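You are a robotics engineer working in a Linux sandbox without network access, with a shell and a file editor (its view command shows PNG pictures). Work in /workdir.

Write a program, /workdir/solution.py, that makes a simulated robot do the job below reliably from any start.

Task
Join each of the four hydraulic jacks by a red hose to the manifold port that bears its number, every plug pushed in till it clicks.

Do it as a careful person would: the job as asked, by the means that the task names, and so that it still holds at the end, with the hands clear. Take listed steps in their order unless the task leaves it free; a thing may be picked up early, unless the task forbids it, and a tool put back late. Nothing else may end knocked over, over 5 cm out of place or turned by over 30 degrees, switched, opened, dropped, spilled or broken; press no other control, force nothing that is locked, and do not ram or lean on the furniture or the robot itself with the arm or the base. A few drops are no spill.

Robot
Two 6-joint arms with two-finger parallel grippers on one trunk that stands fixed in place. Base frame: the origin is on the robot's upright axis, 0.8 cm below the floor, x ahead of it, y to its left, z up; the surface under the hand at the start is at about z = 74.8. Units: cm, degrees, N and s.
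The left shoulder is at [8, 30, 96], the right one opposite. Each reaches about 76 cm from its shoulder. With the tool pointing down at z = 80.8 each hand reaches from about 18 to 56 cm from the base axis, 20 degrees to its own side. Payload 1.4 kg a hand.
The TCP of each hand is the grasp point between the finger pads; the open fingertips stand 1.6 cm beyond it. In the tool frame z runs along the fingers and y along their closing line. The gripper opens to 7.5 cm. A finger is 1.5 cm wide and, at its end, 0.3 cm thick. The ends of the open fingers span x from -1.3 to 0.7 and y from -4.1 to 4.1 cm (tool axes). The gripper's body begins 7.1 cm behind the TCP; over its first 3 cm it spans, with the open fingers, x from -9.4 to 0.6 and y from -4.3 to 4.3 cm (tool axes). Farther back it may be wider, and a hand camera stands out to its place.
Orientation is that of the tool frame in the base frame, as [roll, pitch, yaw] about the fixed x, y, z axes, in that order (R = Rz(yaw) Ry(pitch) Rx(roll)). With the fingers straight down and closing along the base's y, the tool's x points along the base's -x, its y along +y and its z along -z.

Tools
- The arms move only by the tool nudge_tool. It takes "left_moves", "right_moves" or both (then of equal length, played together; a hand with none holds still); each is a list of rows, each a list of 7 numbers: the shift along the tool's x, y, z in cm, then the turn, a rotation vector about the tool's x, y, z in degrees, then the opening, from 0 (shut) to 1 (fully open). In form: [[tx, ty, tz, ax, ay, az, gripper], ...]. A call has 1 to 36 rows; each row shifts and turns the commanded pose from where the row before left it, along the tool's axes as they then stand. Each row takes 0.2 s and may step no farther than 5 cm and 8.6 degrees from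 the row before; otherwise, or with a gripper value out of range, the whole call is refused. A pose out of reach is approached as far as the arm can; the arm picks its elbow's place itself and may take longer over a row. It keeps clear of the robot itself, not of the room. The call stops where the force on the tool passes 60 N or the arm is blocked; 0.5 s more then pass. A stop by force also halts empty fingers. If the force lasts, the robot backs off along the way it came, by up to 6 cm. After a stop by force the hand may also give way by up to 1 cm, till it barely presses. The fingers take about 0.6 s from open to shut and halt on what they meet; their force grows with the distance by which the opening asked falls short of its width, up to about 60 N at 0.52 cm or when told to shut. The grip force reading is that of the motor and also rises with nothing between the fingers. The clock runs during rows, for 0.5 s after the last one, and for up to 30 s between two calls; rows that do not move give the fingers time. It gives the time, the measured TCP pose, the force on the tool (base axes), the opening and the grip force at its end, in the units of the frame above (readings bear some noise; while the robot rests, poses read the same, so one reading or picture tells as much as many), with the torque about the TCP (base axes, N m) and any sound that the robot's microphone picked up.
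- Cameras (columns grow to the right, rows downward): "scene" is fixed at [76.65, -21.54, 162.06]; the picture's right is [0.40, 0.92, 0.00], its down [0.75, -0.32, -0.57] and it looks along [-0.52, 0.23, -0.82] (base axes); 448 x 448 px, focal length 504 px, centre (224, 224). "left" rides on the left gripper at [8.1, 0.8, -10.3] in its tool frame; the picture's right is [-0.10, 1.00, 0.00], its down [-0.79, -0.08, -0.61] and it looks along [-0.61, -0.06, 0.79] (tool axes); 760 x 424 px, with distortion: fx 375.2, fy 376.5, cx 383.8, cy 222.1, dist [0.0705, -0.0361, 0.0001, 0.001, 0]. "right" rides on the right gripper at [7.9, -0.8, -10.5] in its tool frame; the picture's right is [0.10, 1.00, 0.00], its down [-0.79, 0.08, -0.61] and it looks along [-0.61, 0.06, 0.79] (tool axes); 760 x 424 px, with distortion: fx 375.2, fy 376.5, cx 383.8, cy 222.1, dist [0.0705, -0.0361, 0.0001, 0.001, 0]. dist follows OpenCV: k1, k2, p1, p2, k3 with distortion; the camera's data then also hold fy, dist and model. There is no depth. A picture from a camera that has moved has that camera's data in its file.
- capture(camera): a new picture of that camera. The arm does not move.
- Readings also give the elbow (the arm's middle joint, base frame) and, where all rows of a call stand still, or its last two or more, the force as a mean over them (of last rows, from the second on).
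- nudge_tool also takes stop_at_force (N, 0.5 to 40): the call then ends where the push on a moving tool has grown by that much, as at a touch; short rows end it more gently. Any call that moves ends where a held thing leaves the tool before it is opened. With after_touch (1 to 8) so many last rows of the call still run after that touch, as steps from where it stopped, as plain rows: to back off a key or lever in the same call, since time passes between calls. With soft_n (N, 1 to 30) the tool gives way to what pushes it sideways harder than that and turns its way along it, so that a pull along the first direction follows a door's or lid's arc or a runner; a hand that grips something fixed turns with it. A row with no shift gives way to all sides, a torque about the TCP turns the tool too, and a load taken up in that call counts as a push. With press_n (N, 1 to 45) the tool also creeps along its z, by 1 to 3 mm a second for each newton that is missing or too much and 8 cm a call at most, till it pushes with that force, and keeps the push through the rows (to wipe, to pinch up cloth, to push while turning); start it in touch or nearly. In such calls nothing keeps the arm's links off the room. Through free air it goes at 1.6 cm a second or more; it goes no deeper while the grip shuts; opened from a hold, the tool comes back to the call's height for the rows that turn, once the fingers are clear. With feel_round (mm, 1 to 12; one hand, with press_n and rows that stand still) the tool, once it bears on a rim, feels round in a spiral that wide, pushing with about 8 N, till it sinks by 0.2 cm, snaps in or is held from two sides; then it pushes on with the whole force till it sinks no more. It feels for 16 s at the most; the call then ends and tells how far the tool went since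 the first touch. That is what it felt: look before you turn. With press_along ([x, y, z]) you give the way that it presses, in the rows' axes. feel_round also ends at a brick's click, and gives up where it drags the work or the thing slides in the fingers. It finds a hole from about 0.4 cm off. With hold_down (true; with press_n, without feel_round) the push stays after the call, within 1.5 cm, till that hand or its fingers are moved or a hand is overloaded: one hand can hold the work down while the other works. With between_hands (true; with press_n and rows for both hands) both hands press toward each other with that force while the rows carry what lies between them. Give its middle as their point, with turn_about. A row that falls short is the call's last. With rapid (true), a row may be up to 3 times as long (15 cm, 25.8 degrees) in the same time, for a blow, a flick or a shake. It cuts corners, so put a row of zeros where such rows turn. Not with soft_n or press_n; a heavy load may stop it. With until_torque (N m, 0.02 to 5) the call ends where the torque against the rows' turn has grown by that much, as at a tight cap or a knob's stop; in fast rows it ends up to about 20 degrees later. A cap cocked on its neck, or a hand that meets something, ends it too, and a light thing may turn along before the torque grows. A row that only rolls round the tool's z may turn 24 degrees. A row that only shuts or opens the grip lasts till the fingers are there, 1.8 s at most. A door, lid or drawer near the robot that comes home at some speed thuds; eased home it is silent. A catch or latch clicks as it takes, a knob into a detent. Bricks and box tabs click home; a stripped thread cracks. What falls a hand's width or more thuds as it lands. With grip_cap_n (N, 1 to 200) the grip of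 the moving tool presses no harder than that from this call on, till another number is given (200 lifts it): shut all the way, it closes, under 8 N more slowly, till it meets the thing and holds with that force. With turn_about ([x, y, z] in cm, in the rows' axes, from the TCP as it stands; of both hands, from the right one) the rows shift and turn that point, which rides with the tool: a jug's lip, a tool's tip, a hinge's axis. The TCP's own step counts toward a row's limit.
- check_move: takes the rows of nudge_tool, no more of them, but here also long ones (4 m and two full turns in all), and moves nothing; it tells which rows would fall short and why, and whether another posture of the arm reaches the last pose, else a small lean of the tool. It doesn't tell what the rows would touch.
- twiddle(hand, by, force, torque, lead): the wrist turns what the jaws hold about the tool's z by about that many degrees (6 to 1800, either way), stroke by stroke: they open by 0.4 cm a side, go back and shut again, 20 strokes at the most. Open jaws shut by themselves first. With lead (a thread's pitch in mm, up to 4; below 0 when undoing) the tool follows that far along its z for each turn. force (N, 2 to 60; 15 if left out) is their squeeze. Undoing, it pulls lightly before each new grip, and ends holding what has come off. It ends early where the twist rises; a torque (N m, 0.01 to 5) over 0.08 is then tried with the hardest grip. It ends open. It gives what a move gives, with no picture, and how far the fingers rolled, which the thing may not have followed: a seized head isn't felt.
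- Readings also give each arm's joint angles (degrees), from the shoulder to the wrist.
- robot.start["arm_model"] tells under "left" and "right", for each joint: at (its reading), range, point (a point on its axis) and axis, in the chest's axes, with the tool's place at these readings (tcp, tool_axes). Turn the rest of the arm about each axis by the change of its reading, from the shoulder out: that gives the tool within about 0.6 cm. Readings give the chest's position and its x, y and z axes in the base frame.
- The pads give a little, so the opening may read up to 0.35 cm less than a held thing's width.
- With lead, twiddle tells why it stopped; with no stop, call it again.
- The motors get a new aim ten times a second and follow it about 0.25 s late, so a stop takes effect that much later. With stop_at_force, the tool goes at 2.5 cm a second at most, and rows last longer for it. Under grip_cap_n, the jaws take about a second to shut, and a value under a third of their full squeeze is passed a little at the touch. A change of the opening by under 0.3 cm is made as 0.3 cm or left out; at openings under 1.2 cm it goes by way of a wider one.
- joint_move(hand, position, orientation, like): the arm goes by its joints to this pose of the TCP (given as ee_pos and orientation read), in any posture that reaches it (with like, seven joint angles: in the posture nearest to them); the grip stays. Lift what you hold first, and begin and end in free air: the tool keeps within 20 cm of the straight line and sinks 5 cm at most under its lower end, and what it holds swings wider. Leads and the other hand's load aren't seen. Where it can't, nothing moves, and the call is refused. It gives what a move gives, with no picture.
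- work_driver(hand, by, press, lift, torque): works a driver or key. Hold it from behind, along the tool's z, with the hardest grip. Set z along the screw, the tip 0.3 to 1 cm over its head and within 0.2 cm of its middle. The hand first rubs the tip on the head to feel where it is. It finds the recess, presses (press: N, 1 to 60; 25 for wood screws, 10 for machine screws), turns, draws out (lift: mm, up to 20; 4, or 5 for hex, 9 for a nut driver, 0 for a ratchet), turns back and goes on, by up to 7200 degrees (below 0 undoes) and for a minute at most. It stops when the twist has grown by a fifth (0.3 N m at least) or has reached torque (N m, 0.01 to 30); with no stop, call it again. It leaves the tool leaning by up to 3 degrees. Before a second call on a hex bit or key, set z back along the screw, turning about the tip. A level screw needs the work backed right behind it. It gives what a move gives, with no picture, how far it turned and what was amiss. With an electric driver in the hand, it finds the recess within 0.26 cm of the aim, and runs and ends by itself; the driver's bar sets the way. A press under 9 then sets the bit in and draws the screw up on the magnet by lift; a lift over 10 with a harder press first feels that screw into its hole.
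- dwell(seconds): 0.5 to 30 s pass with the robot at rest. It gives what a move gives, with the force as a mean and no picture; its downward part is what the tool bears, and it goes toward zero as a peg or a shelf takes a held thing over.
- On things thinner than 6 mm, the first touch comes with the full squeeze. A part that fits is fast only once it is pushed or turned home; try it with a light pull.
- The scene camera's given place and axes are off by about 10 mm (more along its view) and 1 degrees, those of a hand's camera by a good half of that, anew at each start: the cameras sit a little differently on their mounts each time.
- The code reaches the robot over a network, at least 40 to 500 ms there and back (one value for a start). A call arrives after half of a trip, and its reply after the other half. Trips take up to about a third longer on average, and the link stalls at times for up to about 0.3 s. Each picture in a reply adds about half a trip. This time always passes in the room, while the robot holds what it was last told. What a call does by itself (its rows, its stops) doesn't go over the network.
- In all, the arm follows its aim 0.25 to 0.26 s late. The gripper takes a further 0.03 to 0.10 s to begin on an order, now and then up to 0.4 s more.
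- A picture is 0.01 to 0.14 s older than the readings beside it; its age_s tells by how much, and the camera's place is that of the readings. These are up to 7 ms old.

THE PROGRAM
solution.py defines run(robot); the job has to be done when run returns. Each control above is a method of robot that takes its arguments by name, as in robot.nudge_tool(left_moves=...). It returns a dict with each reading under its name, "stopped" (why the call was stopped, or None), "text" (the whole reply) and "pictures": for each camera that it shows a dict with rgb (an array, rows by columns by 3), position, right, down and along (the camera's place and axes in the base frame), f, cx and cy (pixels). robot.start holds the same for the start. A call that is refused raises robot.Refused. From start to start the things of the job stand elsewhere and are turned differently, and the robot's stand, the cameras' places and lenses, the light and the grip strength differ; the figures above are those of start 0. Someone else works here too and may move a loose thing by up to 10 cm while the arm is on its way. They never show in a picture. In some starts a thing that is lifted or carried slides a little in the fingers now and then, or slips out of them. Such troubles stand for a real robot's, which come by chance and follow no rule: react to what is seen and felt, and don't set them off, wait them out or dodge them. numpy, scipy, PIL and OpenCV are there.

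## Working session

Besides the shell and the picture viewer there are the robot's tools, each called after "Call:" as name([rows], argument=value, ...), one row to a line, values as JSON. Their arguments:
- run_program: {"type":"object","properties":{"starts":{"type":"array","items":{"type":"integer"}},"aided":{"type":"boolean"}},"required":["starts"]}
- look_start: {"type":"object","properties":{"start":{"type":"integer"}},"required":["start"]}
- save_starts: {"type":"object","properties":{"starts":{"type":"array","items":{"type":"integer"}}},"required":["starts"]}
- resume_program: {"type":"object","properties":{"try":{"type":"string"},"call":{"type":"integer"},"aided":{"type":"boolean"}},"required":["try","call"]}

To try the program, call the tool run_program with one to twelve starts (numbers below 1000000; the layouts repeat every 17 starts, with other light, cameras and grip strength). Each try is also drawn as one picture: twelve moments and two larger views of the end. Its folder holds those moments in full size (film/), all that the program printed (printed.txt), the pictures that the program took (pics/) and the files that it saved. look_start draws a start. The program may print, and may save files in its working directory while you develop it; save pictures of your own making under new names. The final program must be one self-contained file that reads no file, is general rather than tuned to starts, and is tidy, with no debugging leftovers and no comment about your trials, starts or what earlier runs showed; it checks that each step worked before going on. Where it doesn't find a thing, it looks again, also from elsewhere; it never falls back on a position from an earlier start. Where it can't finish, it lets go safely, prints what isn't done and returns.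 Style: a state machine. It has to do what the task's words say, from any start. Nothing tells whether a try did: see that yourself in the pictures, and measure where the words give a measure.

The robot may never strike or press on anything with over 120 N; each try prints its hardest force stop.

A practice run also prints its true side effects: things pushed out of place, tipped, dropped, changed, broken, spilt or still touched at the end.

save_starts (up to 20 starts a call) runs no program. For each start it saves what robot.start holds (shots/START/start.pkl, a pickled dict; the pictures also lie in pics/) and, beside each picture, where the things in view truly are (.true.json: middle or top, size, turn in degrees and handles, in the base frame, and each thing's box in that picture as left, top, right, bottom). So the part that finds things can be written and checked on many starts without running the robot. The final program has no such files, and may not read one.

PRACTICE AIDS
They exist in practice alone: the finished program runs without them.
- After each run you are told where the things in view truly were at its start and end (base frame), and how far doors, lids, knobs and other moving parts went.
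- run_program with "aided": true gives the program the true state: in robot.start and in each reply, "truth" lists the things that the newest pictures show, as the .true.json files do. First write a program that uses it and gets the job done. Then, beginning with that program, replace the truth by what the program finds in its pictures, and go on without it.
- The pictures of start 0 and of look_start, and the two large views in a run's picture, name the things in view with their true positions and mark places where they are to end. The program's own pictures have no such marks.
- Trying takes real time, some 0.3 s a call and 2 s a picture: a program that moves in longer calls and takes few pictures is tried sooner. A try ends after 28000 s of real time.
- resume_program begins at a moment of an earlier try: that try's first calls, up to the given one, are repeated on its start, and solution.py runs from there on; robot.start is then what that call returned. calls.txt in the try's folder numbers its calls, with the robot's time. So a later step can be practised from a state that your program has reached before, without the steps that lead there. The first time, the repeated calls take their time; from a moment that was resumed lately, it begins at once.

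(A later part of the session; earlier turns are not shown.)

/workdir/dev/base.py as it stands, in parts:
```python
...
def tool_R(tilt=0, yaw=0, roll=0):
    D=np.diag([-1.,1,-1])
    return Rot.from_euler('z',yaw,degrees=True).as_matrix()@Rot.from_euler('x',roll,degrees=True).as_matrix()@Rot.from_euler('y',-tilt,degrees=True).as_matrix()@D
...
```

View /workdir/runs/002_start0/film.png

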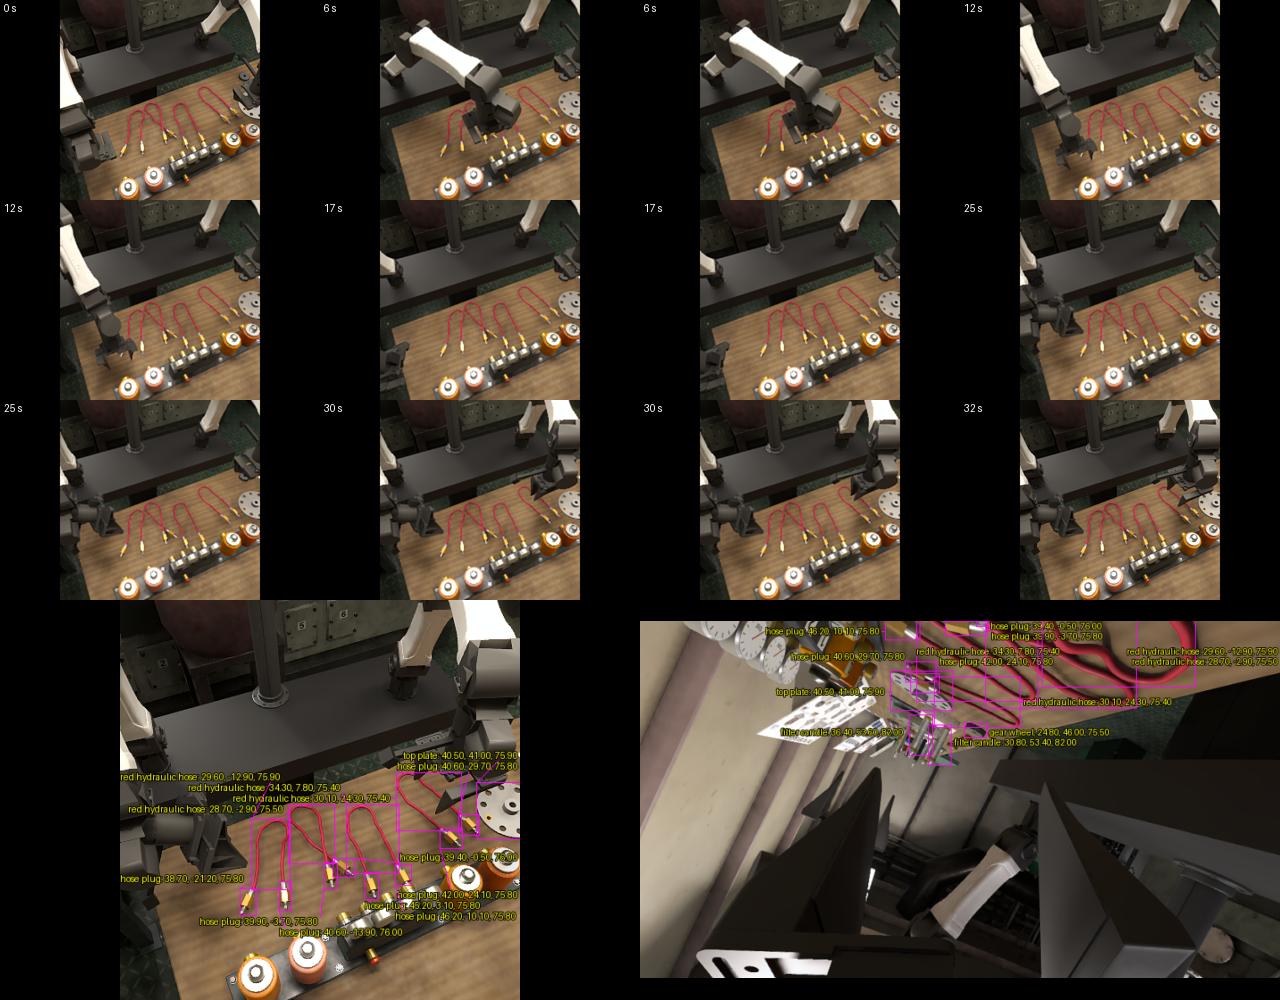

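```bash
cd /workdir; cat > dev/kin.py <<'EOF'
import numpy as np
from scipy.spatial.transform import Rotation as Rot
class Kin:
    def __init__(s, start, side):
        m=start['arm_model'][side]
        s.idx=[i for i,a in enumerate(m['axis']) if np.linalg.norm(a)>0.5]
        C=np.array(start['chest axes']).T; c=np.array(start['chest position'])
        s.at=np.array(m['at'])[s.idx]; s.lim=np.array(m['range'])[s.idx]
        s.pt=np.array(m['point'])[s.idx]@C.T+c; s.ax=np.array(m['axis'])[s.idx]@C.T; s.ax/=np.linalg.norm(s.ax,axis=1)[:,None]
        s.tcp=C@np.array(m['tcp'])+c; s.R0=Rot.from_matrix(C@np.array(m['tool_axes']).T).as_matrix()
    def fk(s,q,jac=False):
        R=np.eye(3); t=np.zeros(3); P=[];A=[]
        for a,p,d in zip(s.ax,s.pt,np.radians(q-s.at)):
            P.append(R@p+t); A.append(R@a)
            Ri=Rot.from_rotvec(a*d).as_matrix(); t=t+R@(p-Ri@p); R=R@Ri
        x=R@s.tcp+t
        if jac:
            P=np.array(P);A=np.array(A)
            return x,R@s.R0,np.vstack([np.cross(A,x-P).T,A.T]),P
        return x,R@s.R0
    def ik(s,p,R,q=None):
        q=s.at.copy() if q is None else np.array(q,float)
        for i in range(60):
            x,Rx,J,_=s.fk(q,True)
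            e=np.r_[p-x,Rot.from_matrix(R@Rx.T).as_rotvec()*20]; J[3:]*=20
            if np.linalg.norm(e)<1e-3: return q,True
            dq=np.degrees(np.linalg.solve(J.T@J+0.5*np.eye(6),J.T@e)); dq*=min(1,15/np.abs(dq).max()); q=q+dq
        return q,False
EOF
python3 -c "
import sys; sys.path.insert(0,'dev')
from kin import *; from base import *
import pickle
s=pickle.load(open('shots/0/start.pkl','rb'))
log=pickle.load(open('runs/002_start0/log.pkl','rb'))
K=Kin(s,'right'); L=Kin(s,'left')
np.set_printoptions(precision=1,suppress=True)
for r in log:
    q=np.array(r['right_joint angles'])[K.idx]
    x,R=K.fk(q); print(q,x-r['right_ee_pos'],r['right_ee_pos'],r['stopped'], [k for k in r if k not in log[0]])
print(log[2]['text']);print(log[10]['text'])
print(K.ik(np.array([42,-5,95]),tool_R(0)))
print(L.ik(np.array([42,12,98]),tool_R(0)))
"
```

```text
[-0.2 14.1 84.8 81.4 90.2 -0.3] [0. 0. 0.] [35.01, -30.23, 99.73] None []
[13.9 33.3 67.7 79.7 90.1 13.8] [ 0. -0.  0.] [41.75, -20.08, 95.29] None []
[29.8 48.2 43.6 87.9 89.9 29.8] [ 0.  -0.  -0.1] [41.9, -6.84, 94.82] None ['right hand out of reach, approached as far as the arm can']
[  9.7  21.5 107.7  31.1  93.2   9.6] [ 0.  0. -0.] [43.94, -23.74, 85.64] None []
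[ 32.7  33.9  87.7  40.8 100.3  31. ] [-0.1  0.  -0. ] [43.86, -6.61, 86.02] None []
[ 37.2  25.8 112.4   8.  112.7  30.4] [-0.  0.  0.] [43.93, -6.75, 83.78] None []
[ 10.7  15.9 128.   -3.4  97.    8.4] [0. 0. 0.] [45.94, -23.89, 83.82] None []
[  5.2  19.5 112.1  22.3  73.5 -30.9] [-0.  0. -0.] [45.89, -23.81, 85.91] None []
[28.9 28.7 98.6 22.4 84.2 -9.8] [ 0. -0.  0.] [45.95, -6.85, 86.13] None []
[-15.4  32.3  81.3  63.   60.  -84.3] [-0.  0.  0.] [47.65, -36.79, 90.01] None []
[  9.8  50.6  37.9  87.3  80.3 -23.2] [ 0. -0.  0.] [49.63, -21.31, 95.04] None ['right hand out of reach, approached as far as the arm can']
[  9.1  51.8  35.8  88.   80.3 -23.9] [-0.  0.  0.] [50.09, -21.89, 94.97] None ['right hand out of reach, approached as far as the arm can']
[ 14.3   8.5 105.3  70.7  83.9 -20.2] [ 0. -0.  0.] [29.89, -23.62, 93.98] None []
clock: 5.8
left_ee_pos: [34.92, 30.08, 99.88]
left_orientation: [179.9, -0.5, 180.0]
left_ft_force: [0.9, -0.1, -1.1]
left_torque: [0.0, 0.0, 0.01]
left_width: 7.49
left_grip_force: 0.1
left_joint angles: [-0.1, 14.0, 0.0, 84.6, 81.8, 90.1, -0.1]
left_elbow: [14.4, 30.0, 121.6]
right_ee_pos: [41.9, -6.84, 94.82]
right_orientation: [179.7, 0.3, -179.9]
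right_ft_force: [5.4, 2.4, 0.8]
right_torque: [-0.02, 0.07, 0.01]
right_width: 7.49
right_grip_force: 0.0
right_joint angles: [29.8, 48.2, 0.0, 43.6, 87.9, 89.9, 29.8]
right_elbow: [24.79, -19.19, 113.6]
right hand out of reach, approached as far as the arm can: row 4 (row 4: joint 4 at its end (1 is at the shoulder); short by 1.9 cm and 0.0 degrees)
right joints allow a turn about the tool's z of: [90.0, -10.0]
chest position: [-0.0, -0.0, 96.0]
chest axes: [[1.0, 0.0, 0.0], [0.0, 1.0, 0.0], [0.0, 0.0, 1.0]]
clock: 19.2
left_ee_pos: [34.92, 30.09, 99.88]
left_orientation: [179.9, -0.5, 180.0]
left_ft_force: [0.7, 0.9, 0.1]
left_torque: [-0.02, -0.02, 0.01]
left_width: 7.49
left_grip_force: 0.1
left_joint angles: [-0.1, 14.0, 0.0, 84.6, 81.8, 90.1, -0.1]
left_elbow: [14.4, 30.0, 121.6]
right_ee_pos: [49.63, -21.31, 95.04]
right_orientation: [172.7, 7.6, -147.1]
right_ft_force: [-2.7, -0.6, -0.1]
right_torque: [0.0, -0.02, 0.0]
right_width: 7.49
right_grip_force: 0.0
right_joint angles: [9.8, 50.6, 0.0, 37.9, 87.3, 80.3, -23.2]
right_elbow: [28.11, -26.21, 112.69]
right hand out of reach, approached as far as the arm can: row 6 (row 6: joint 4 at its end (1 is at the shoulder); short by 1.0 cm and 3.0 degrees)
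right joints allow a turn about the tool's z of: [140.0, -90.0]
chest position: [-0.0, -0.0, 96.0]
chest axes: [[1.0, 0.0001, 0.0], [-0.0001, 1.0, 0.0], [0.0, 0.0, 1.0]]
(array([31.7, 54.5, 31.5, 94. , 90. , 31.7]), True)
(array([24. , 42.7, 45.9, 91.4, 90. , 24. ]), True)
```

```bash
cd /workdir; cat > dev/base.py <<'EOF'
import numpy as np, pickle, time
from scipy.spatial.transform import Rotation as Rot
from kin import Kin
np.set_printoptions(precision=2,suppress=True,linewidth=200)
def rpy(o): return Rot.from_euler('xyz', o, degrees=True).as_matrix()
def tool_R(tilt=0, yaw=0, roll=0):
    D=np.diag([-1.,1,-1])
    return Rot.from_euler('z',yaw,degrees=True).as_matrix()@Rot.from_euler('x',roll,degrees=True).as_matrix()@Rot.from_euler('y',-tilt,degrees=True).as_matrix()@D
LOG=[]
class Arm:
    def __init__(s, robot, side):
        s.robot=robot; s.side=side; s.take(robot.start); s.g=1.0 if robot.start[side+'_width']>7 else 0.
    def take(s,r):
        s.r=r; s.p=np.array(r[s.side+'_ee_pos']); s.R=rpy(r[s.side+'_orientation'])
    def rows(s,p,R,g=None,step=4.0,ang=8.0,hold=0):
        g=s.g if g is None else g
        d=np.array(p,float)-s.p; w=Rot.from_matrix(s.R.T@R).as_rotvec(degrees=True)
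        n=int(max(1,np.ceil(np.linalg.norm(d)/step),np.ceil(np.linalg.norm(w)/ang)))
        rows=[]; Rc=s.R.copy()
        for i in range(n):
            rows.append(list(map(float,Rc.T@d/n))+list(map(float,w/n))+[g]); Rc=Rc@Rot.from_rotvec(w/n,degrees=True).as_matrix()
        rows+=[[0,0,0,0,0,0,g]]*hold
        s.g=g
        return rows
    def go(s,p=None,R=None,g=None,step=4.0,ang=8.0,hold=0,**kw):
        R=s.R if R is None else R; p=s.p if p is None else np.array(p,float)
        r=s.robot.nudge_tool(**{s.side+'_moves':s.rows(p,R,g,step,ang,hold)},**kw); s.take(r)
        extra=[l for l in r['text'].split('\n') if not l.startswith(('left_','right_','chest','clock')) and 'joints allow' not in l]
        print(s.side,'t',r['clock'],'cmd',p,'err',s.p-p,'rot',Rot.from_matrix(s.R@R.T).as_rotvec(degrees=True),'F',r[s.side+'_ft_force'],'w',r[s.side+'_width'],r['stopped'],extra)
        return r
    def cap(s,cam=None):
        c=s.robot.capture(camera=cam or s.side); LOG.append(dict(side=s.side,r={k:v for k,v in s.r.items() if k!='pictures'},pic=c['pictures'][cam or s.side],truth=c.get('truth'))); return c
EOF
cat > solution.py <<'EOF'
import sys; sys.path.insert(0,'/workdir/dev')
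from base import *
def run(robot):
    L=Arm(robot,'left'); R=Arm(robot,'right')
    r=L.go([30,35,100],tool_R(0))
    for p,t,y in [([36,-20,100],0,0),([38,-5,100],10,0),([44,-22,88],15,0),([44,-5,88],15,0),([44,-5,84],35,0),([46,-1,83],35,0),([46,-18,83],35,0),([46,-22,86],30,35),([46,-5,86],30,35),([48,-35,90],30,65),([46,-20,92],20,-30),([50,-20,98],10,0),([52,-5,98],20,20),([50,-12,92],10,20)]:
        r=R.go(p,tool_R(t,y),g=1,hold=1); R.cap()
    r=R.go([36,-20,100],tool_R(10,0))
    r=R.go([35,-10,92],tool_R(45,70),g=1)
    r=L.go([34,8,92],tool_R(0,0),g=1); R.cap()
    r=L.go(g=0.27,hold=4); R.cap(); L.cap()
    r=L.go([34,8,92],tool_R(0,-90),g=0.27); R.cap()
    r=L.go(g=1,hold=4); R.cap()
    r=L.go(g=0,hold=4); R.cap(); L.cap()
    pickle.dump(LOG,open('log.pkl','wb'))
EOF
```

```text
(no output)
```

Call:
run_program(starts=[0], aided=true)

```text
start 0: the program ran to its end; ended at 43 s after 43 calls; force stops 0; side effects: none; picture: runs/003_start0/film.png
truly, at the start (base frame, cm): red hydraulic hose middle [30.1, 24.3, 75.4]; hose plug middle [42.0, 24.1, 75.8], turned -74.0 degrees; hose plug middle [40.6, 29.7, 75.8], turned -80.0 degrees; red hydraulic hose middle [34.3, 7.8, 75.4]; hose plug middle [45.2, 3.1, 75.8], turned -99.0 degrees; hose plug middle [46.2, 10.1, 75.8], turned -93.0 degrees; red hydraulic hose middle [28.7, -2.9, 75.5]; hose plug middle [39.4, -0.5, 76.0], turned 112.0 degrees; hose plug middle [39.9, -3.7, 75.8], turned 78.0 degrees; red hydraulic hose middle [29.6, -12.9, 75.9]; hose plug middle [40.6, -13.9, 76.0], turned -105.0 degrees; hose plug middle [38.7, -21.2, 75.8], turned -132.0 degrees; top plate middle [40.5, 41.0, 75.9], turned -88.0 degrees; gear wheel middle [24.8, 46.0, 75.5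], turned -68.0 degrees; candle holder middle [33.5, 56.3, 76.0], turned -88.0 degrees
truly, at the end (base frame, cm): red hydraulic hose middle [30.1, 24.3, 75.4]; hose plug middle [42.0, 24.1, 75.8], turned -74.0 degrees; hose plug middle [40.6, 29.7, 75.8], turned -80.0 degrees; red hydraulic hose middle [34.3, 7.8, 75.4]; hose plug middle [45.2, 3.1, 75.8], turned -99.0 degrees; hose plug middle [46.2, 10.1, 75.8], turned -93.0 degrees; red hydraulic hose middle [28.7, -2.9, 75.5]; hose plug middle [39.4, -0.5, 76.0], turned 112.0 degrees; hose plug middle [39.9, -3.7, 75.8], turned 78.0 degrees; red hydraulic hose middle [29.6, -12.9, 75.9]; hose plug middle [40.6, -13.9, 76.0], turned -105.0 degrees; hose plug middle [38.7, -21.2, 75.8], turned -132.0 degrees; top plate middle [40.5, 41.0, 75.9], turned -88.0 degrees; gear wheel middle [24.8, 46.0, 75.5], turned -68.0 degrees
 -0.26 -0.26] rot [ 0.   0.3 -0.1] F [0.6, 0.8, 0.5] w 7.49 None []
right t 4.6 cmd [ 38.  -5. 100.] err [-0.02  0.39  0.7 ] rot [ 0.2  -0.1   0.43] F [-2.1, -2.6, -2.0] w 7.49 None []
right t 6.7 cmd [ 44. -22.  88.] err [-0.19 -0.17 -0.02] rot [-0.39 -0.5  -0.81] F [-1.2, 0.4, -0.5] w 7.49 None []
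right t 8.6 cmd [44. -5. 88.] err [-0.07  0.18 -0.18] rot [0.58 0.2  0.45] F [0.7, 0.9, -0.2] w 7.49 None []
right t 10.1 cmd [44. -5. 84.] err [ 0.04 -0.21 -0.33] rot [-0.49  0.6  -0.14] F [0.2, 1.1, 0.2] w 7.49 None []
right t 11.4 cmd [46. -1. 83.] err [-0.11 -0.15  0.4 ] rot [ 0.33 -0.6   0.13] F [-0.8, -1.3, 0.1] w 7.49 None []
right t 13.3 cmd [ 46. -18.  83.] err [ 0.05  0.04 -0.15] rot [-0.57  0.3  -0.4 ] F [0.6, 0.3, 0.0] w 7.49 None []
right t 15.2 cmd [ 46. -22.  86.] err [-0.03  0.11 -0.18] rot [ 0.44 -0.18  0.25] F [-0.5, 0.5, -0.3] w 7.49 None []
right t 17.0 cmd [46. -5. 86.] err [0.04 0.07 0.37] rot [ 0.12 -0.16  0.4 ] F [-2.6, -2.0, -0.5] w 7.49 None []
right t 19.5 cmd [ 48. -35.  90.] err [-0.4   0.03  0.04] rot [-0.45  0.21 -0.4 ] F [-0.7, 1.3, 0.5] w 7.49 None []
right t 22.8 cmd [ 46. -20.  92.] err [ 0.15 -0.26 -0.03] rot [ 0.41 -0.23  0.17] F [-1.4, -0.5, -0.9] w 7.49 None []
right t 24.7 cmd [ 50. -20.  98.] err [0.12 0.28 0.1 ] rot [-0.2  -0.1   0.07] F [-5.1, -1.4, -2.5] w 7.49 None []
right t 26.0 cmd [52. -5. 98.] err [-1.03 -6.24  0.03] rot [-0.32  3.96 -8.55] F [-0.6, -0.3, -0.8] w 7.49 None ['right hand out of reach, approached as far as the arm can: row 3 (row 3: joint 4 at its end (1 is at the shoulder); short by 2.6 cm and 4.0 degrees)']
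right t 27.2 cmd [ 50. -12.  92.] err [ 0.06 -0.36 -0.32] rot [-0.32  0.31 -0.23] F [1.5, -0.2, 1.2] w 7.49 None []
right t 29.0 cmd [ 36. -20. 100.] err [ 0.35  0.18 -0.05] rot [ 0.4  -0.8   0.87] F [1.9, 1.0, 1.3] w 7.49 None []
right t 31.6 cmd [ 35. -10.  92.] err [-0.34 -0.15  0.28] rot [-0.39  0.68 -0.71] F [-0.1, -0.6, 0.6] w 7.49 None []
left t 33.8 cmd [34.  8. 92.] err [-0.01 -0.07  0.28] rot [-0.4  0.3  0. ] F [-2.3, 0.6, -0.6] w 7.49 None []
left t 35.9 cmd [33.99  7.93 92.28] err [ 0.15 -0.11 -0.03] rot [-0.2 -0.3  0. ] F [0.5, 0.0, 0.8] w 2.05 None []
left t 39.1 cmd [34.  8. 92.] err [ 0.09  0.25 -0.26] rot [0.5 0.3 0.4] F [1.9, -1.5, 0.7] w 2.05 None []
left t 41.2 cmd [34.09  8.25 91.74] err [ 0.07 -0.03 -0.02] rot [-0.1 -0.2 -0.3] F [1.5, -0.8, 0.2] w 7.45 None []
left t 43.2 cmd [34.16  8.22 91.72] err [-0.04  0.02  0.03] rot [-0.   0.1 -0.1] F [0.0, 0.5, 0.4] w 0.0 None []
```

```bash
cd /workdir; cat > dev/sheet.py <<'EOF'
import cv2,numpy as np,sys,glob
def sheet(ims,out,cols=2,scale=1.0,labels=None,flip=False):
    ims=[cv2.imread(i) if isinstance(i,str) else i for i in ims]
    if flip: ims=[i[::-1,::-1].copy() for i in ims]
    h=max(i.shape[0] for i in ims); w=max(i.shape[1] for i in ims)
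    rows=(len(ims)+cols-1)//cols
    S=np.zeros((rows*h,cols*w,3),np.uint8)
    for k,i in enumerate(ims):
        if i.ndim==2: i=cv2.cvtColor(i,cv2.COLOR_GRAY2BGR)
        i=i.copy()
        cv2.putText(i,str(labels[k] if labels else k),(4,16),0,0.55,(0,255,255),1)
        S[k//cols*h:k//cols*h+i.shape[0],k%cols*w:k%cols*w+i.shape[1]]=i
    if scale!=1: S=cv2.resize(S,None,fx=scale,fy=scale,interpolation=cv2.INTER_AREA if scale<1 else cv2.INTER_CUBIC)
    cv2.imwrite(out,S)
EOF
python3 -c "
import sys; sys.path.insert(0,'dev')
from sheet import *
import pickle
L=pickle.load(open('runs/003_start0/log.pkl','rb'))
ims=[l['pic']['rgb'][:,:,::-1] for l in L]
print(len(ims))
sheet(ims[:8],'v/a.png',flip=True); sheet(ims[8:14],'v/b.png',flip=True,labels=range(8,14)); sheet(ims[14:],'v/c.png',flip=True,labels=range(14,22))
"
```

```text
21
```

View /workdir/v/a.png

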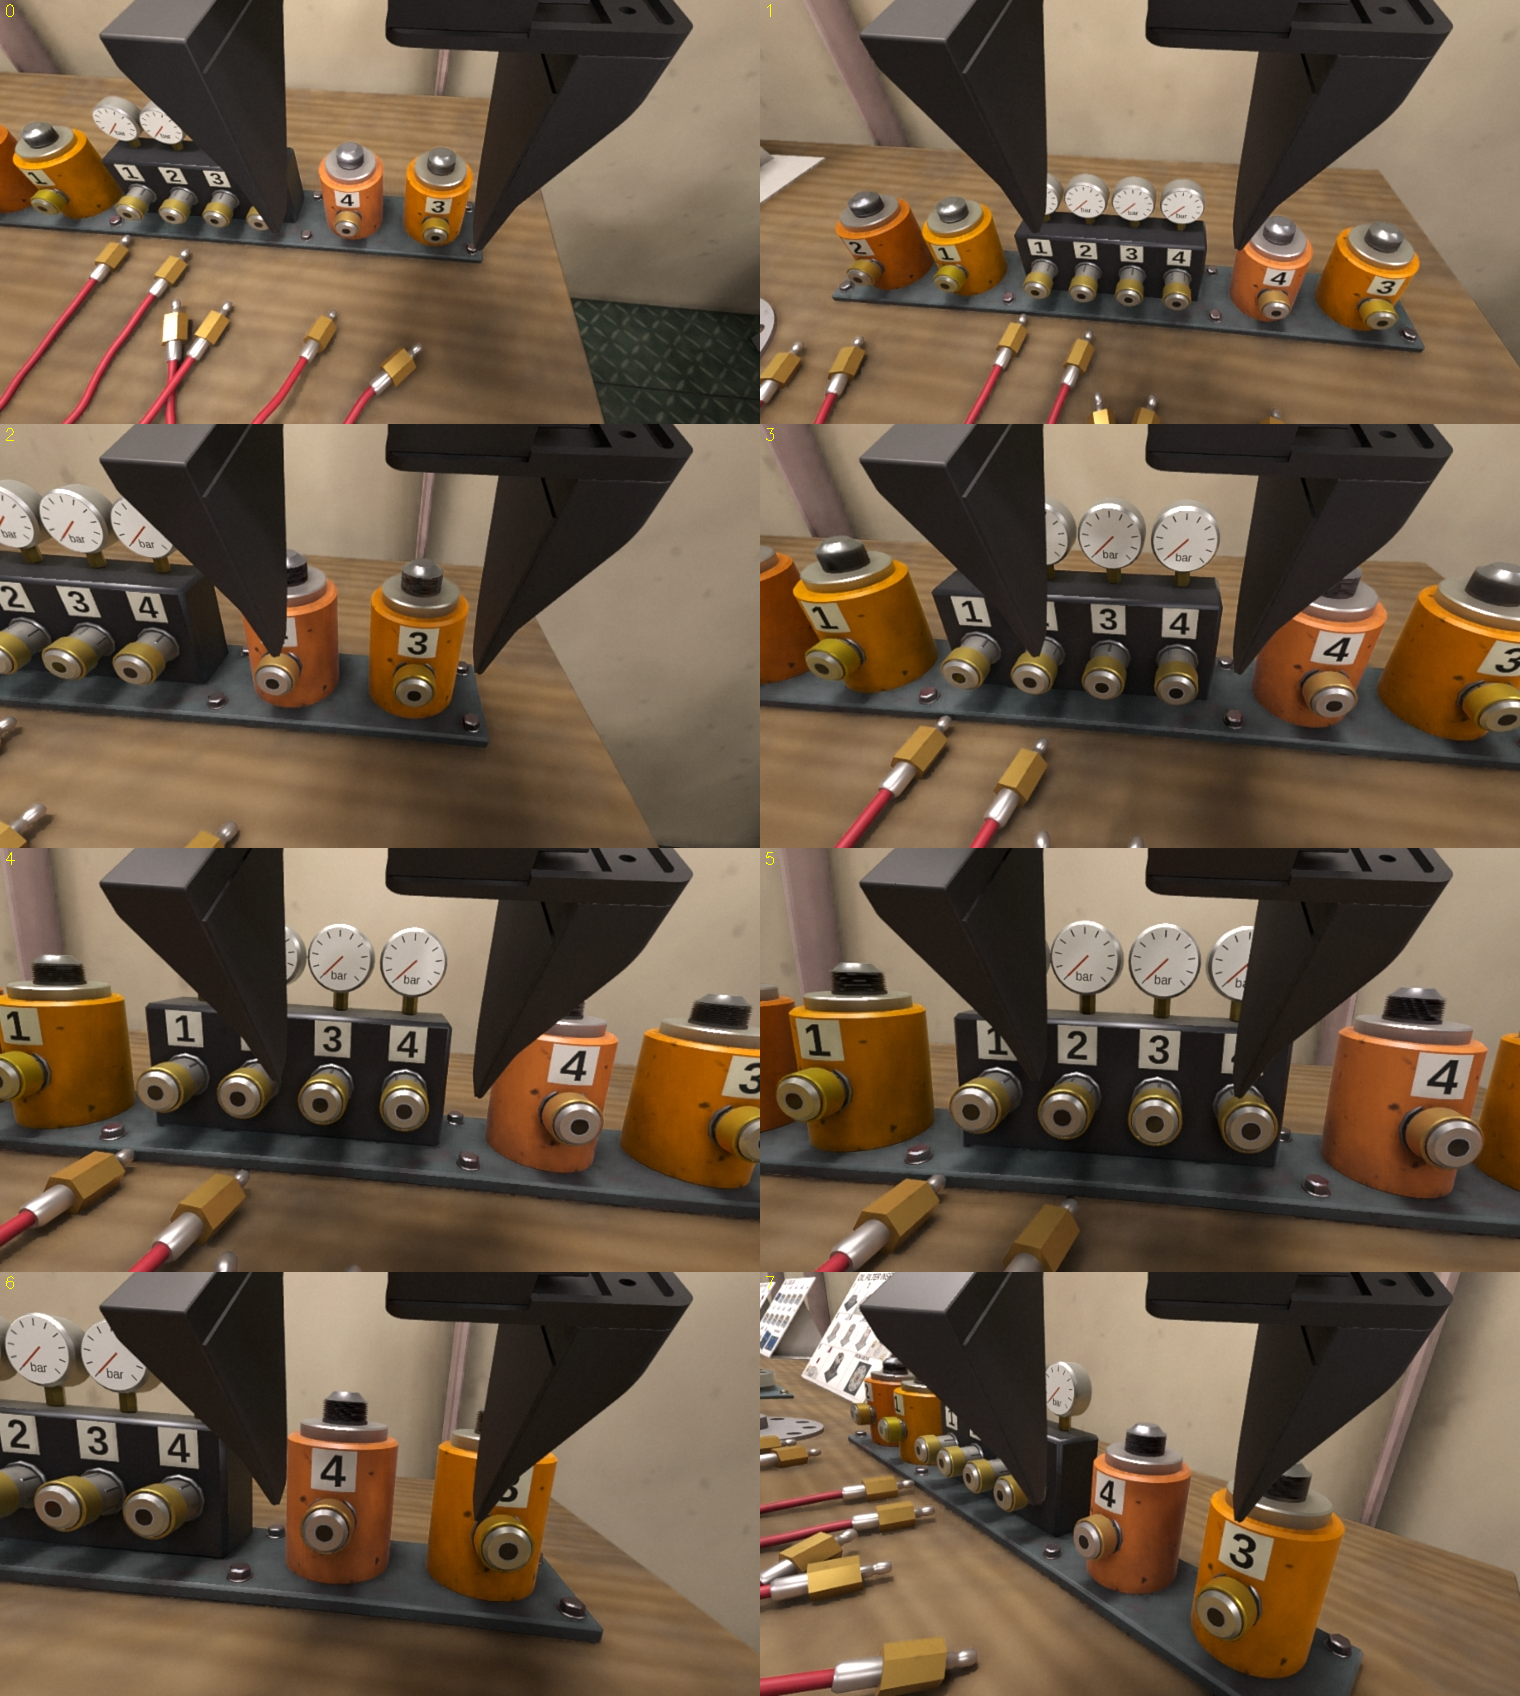

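View /workdir/v/b.png

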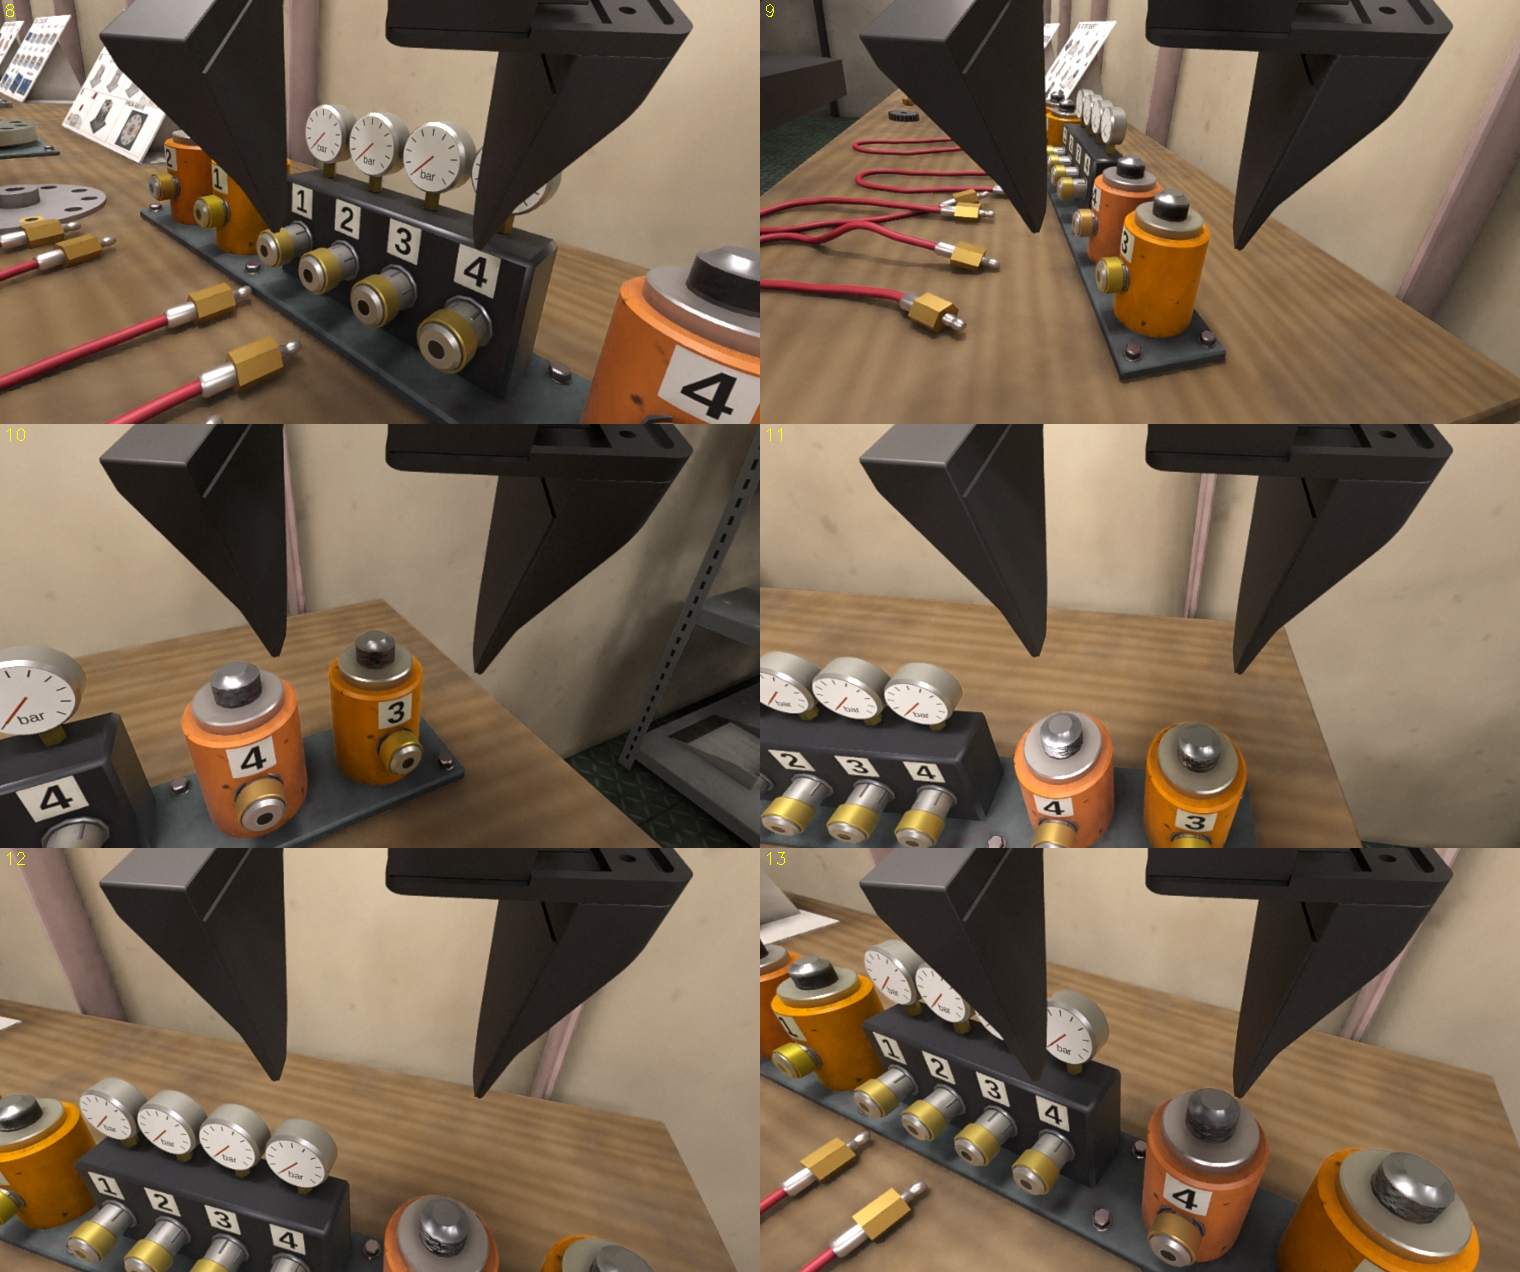

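View /workdir/v/c.png

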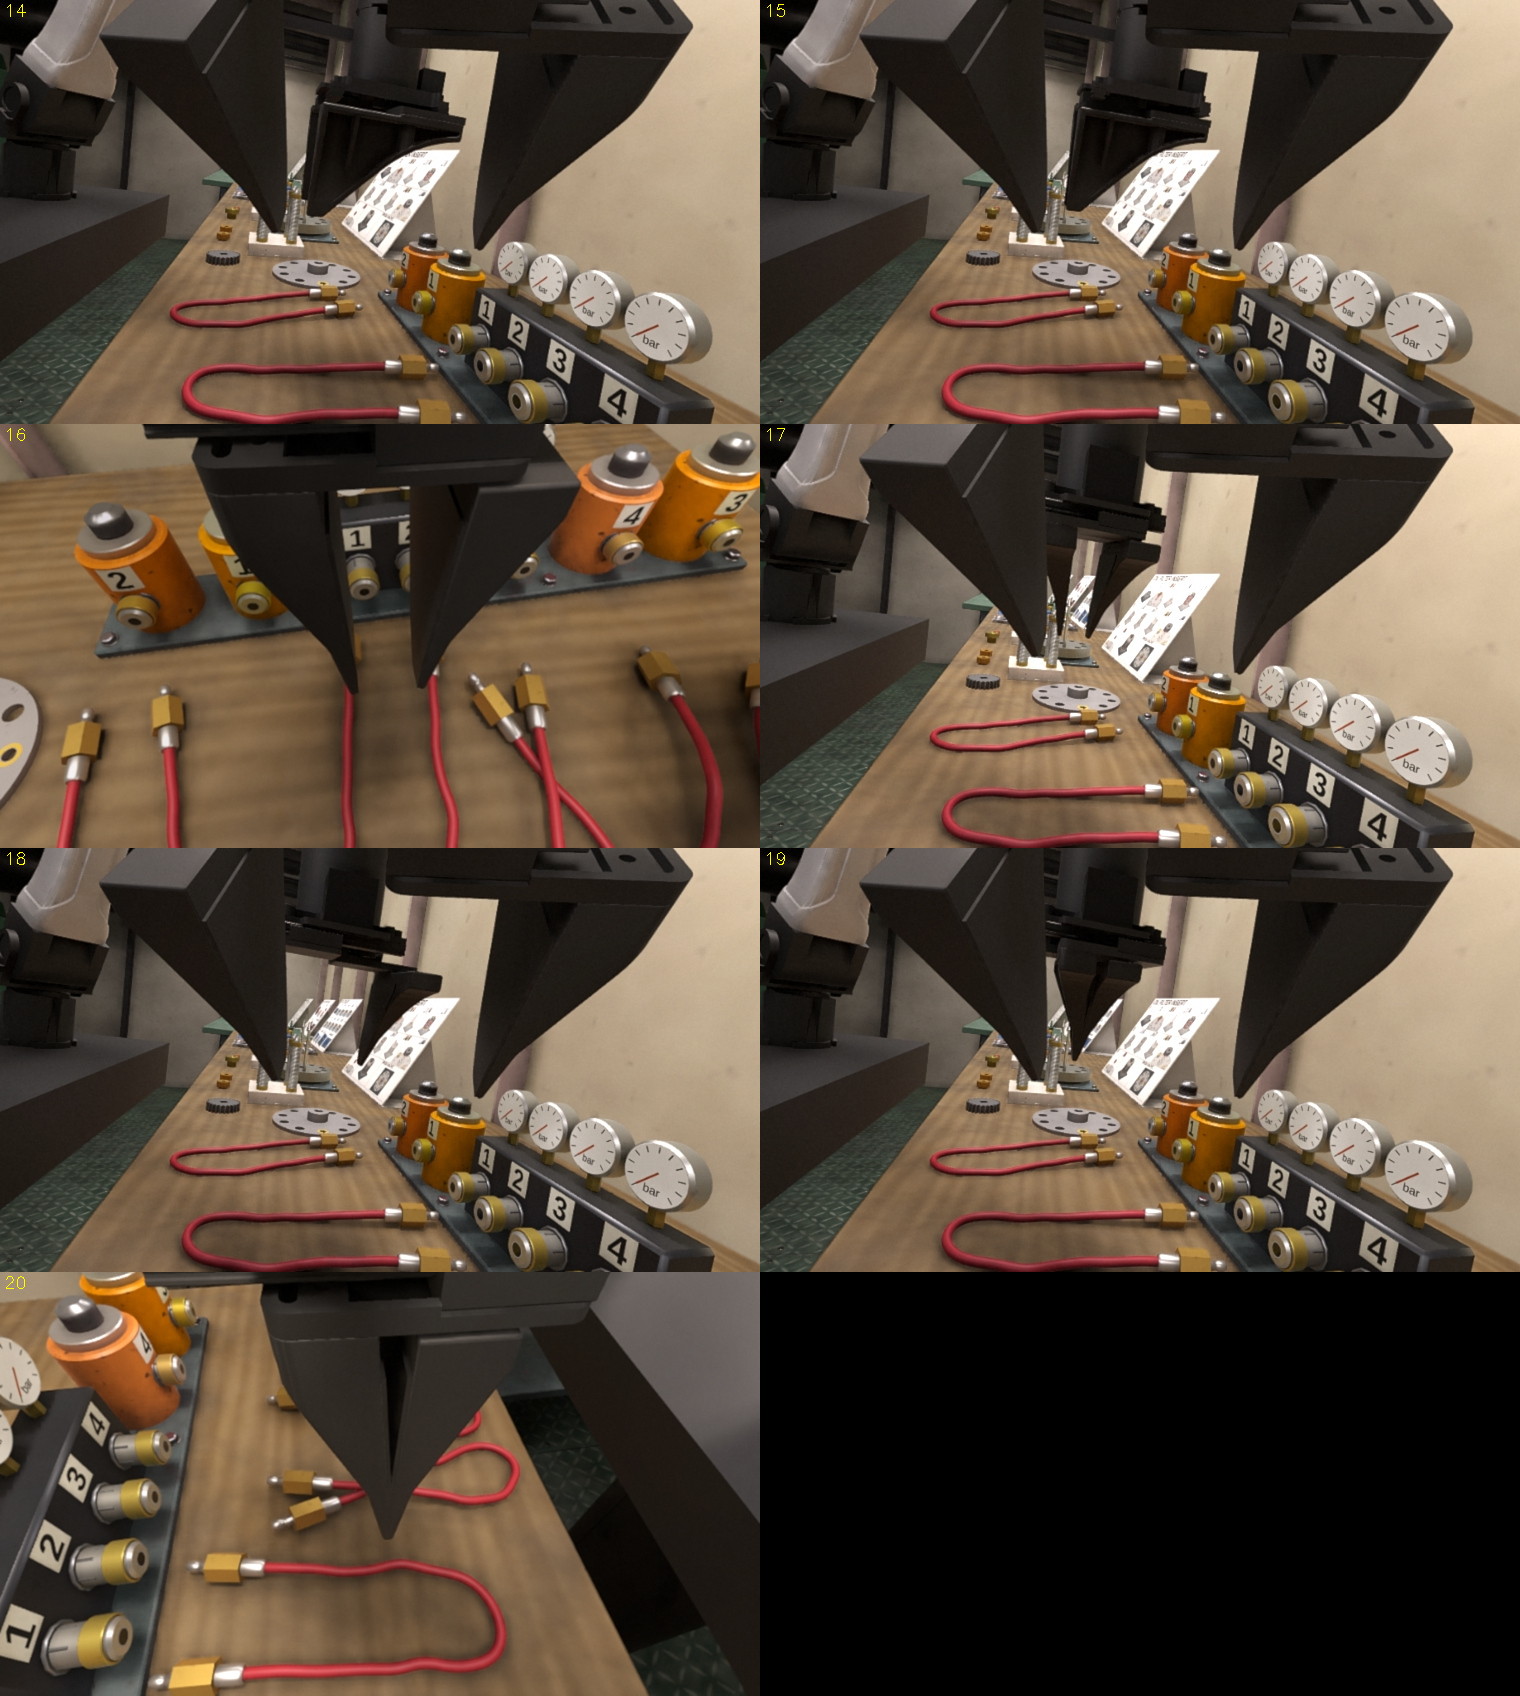

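```bash
cd /workdir; python3 -c "
import sys; sys.path.insert(0,'dev')
from sheet import *
import pickle
L=pickle.load(open('runs/003_start0/log.pkl','rb'))
ims=[l['pic']['rgb'][::-1,::-1,::-1] for l in L]
def cr(i,x,y,w=190,h=150,s=4,g=1):
    c=ims[i][y:y+h,x:x+w].astype(float)/255
    return cv2.resize((c**(1/g)*255).astype(np.uint8),None,fx=s,fy=s,interpolation=cv2.INTER_CUBIC)
sheet([cr(15,290,70,g=2.2),cr(17,270,70,g=2.2),cr(7,40,274),cr(8,340,230),cr(5,270,170),cr(6,420,180)],'v/a.png')
"
```

```text
(no output)
```

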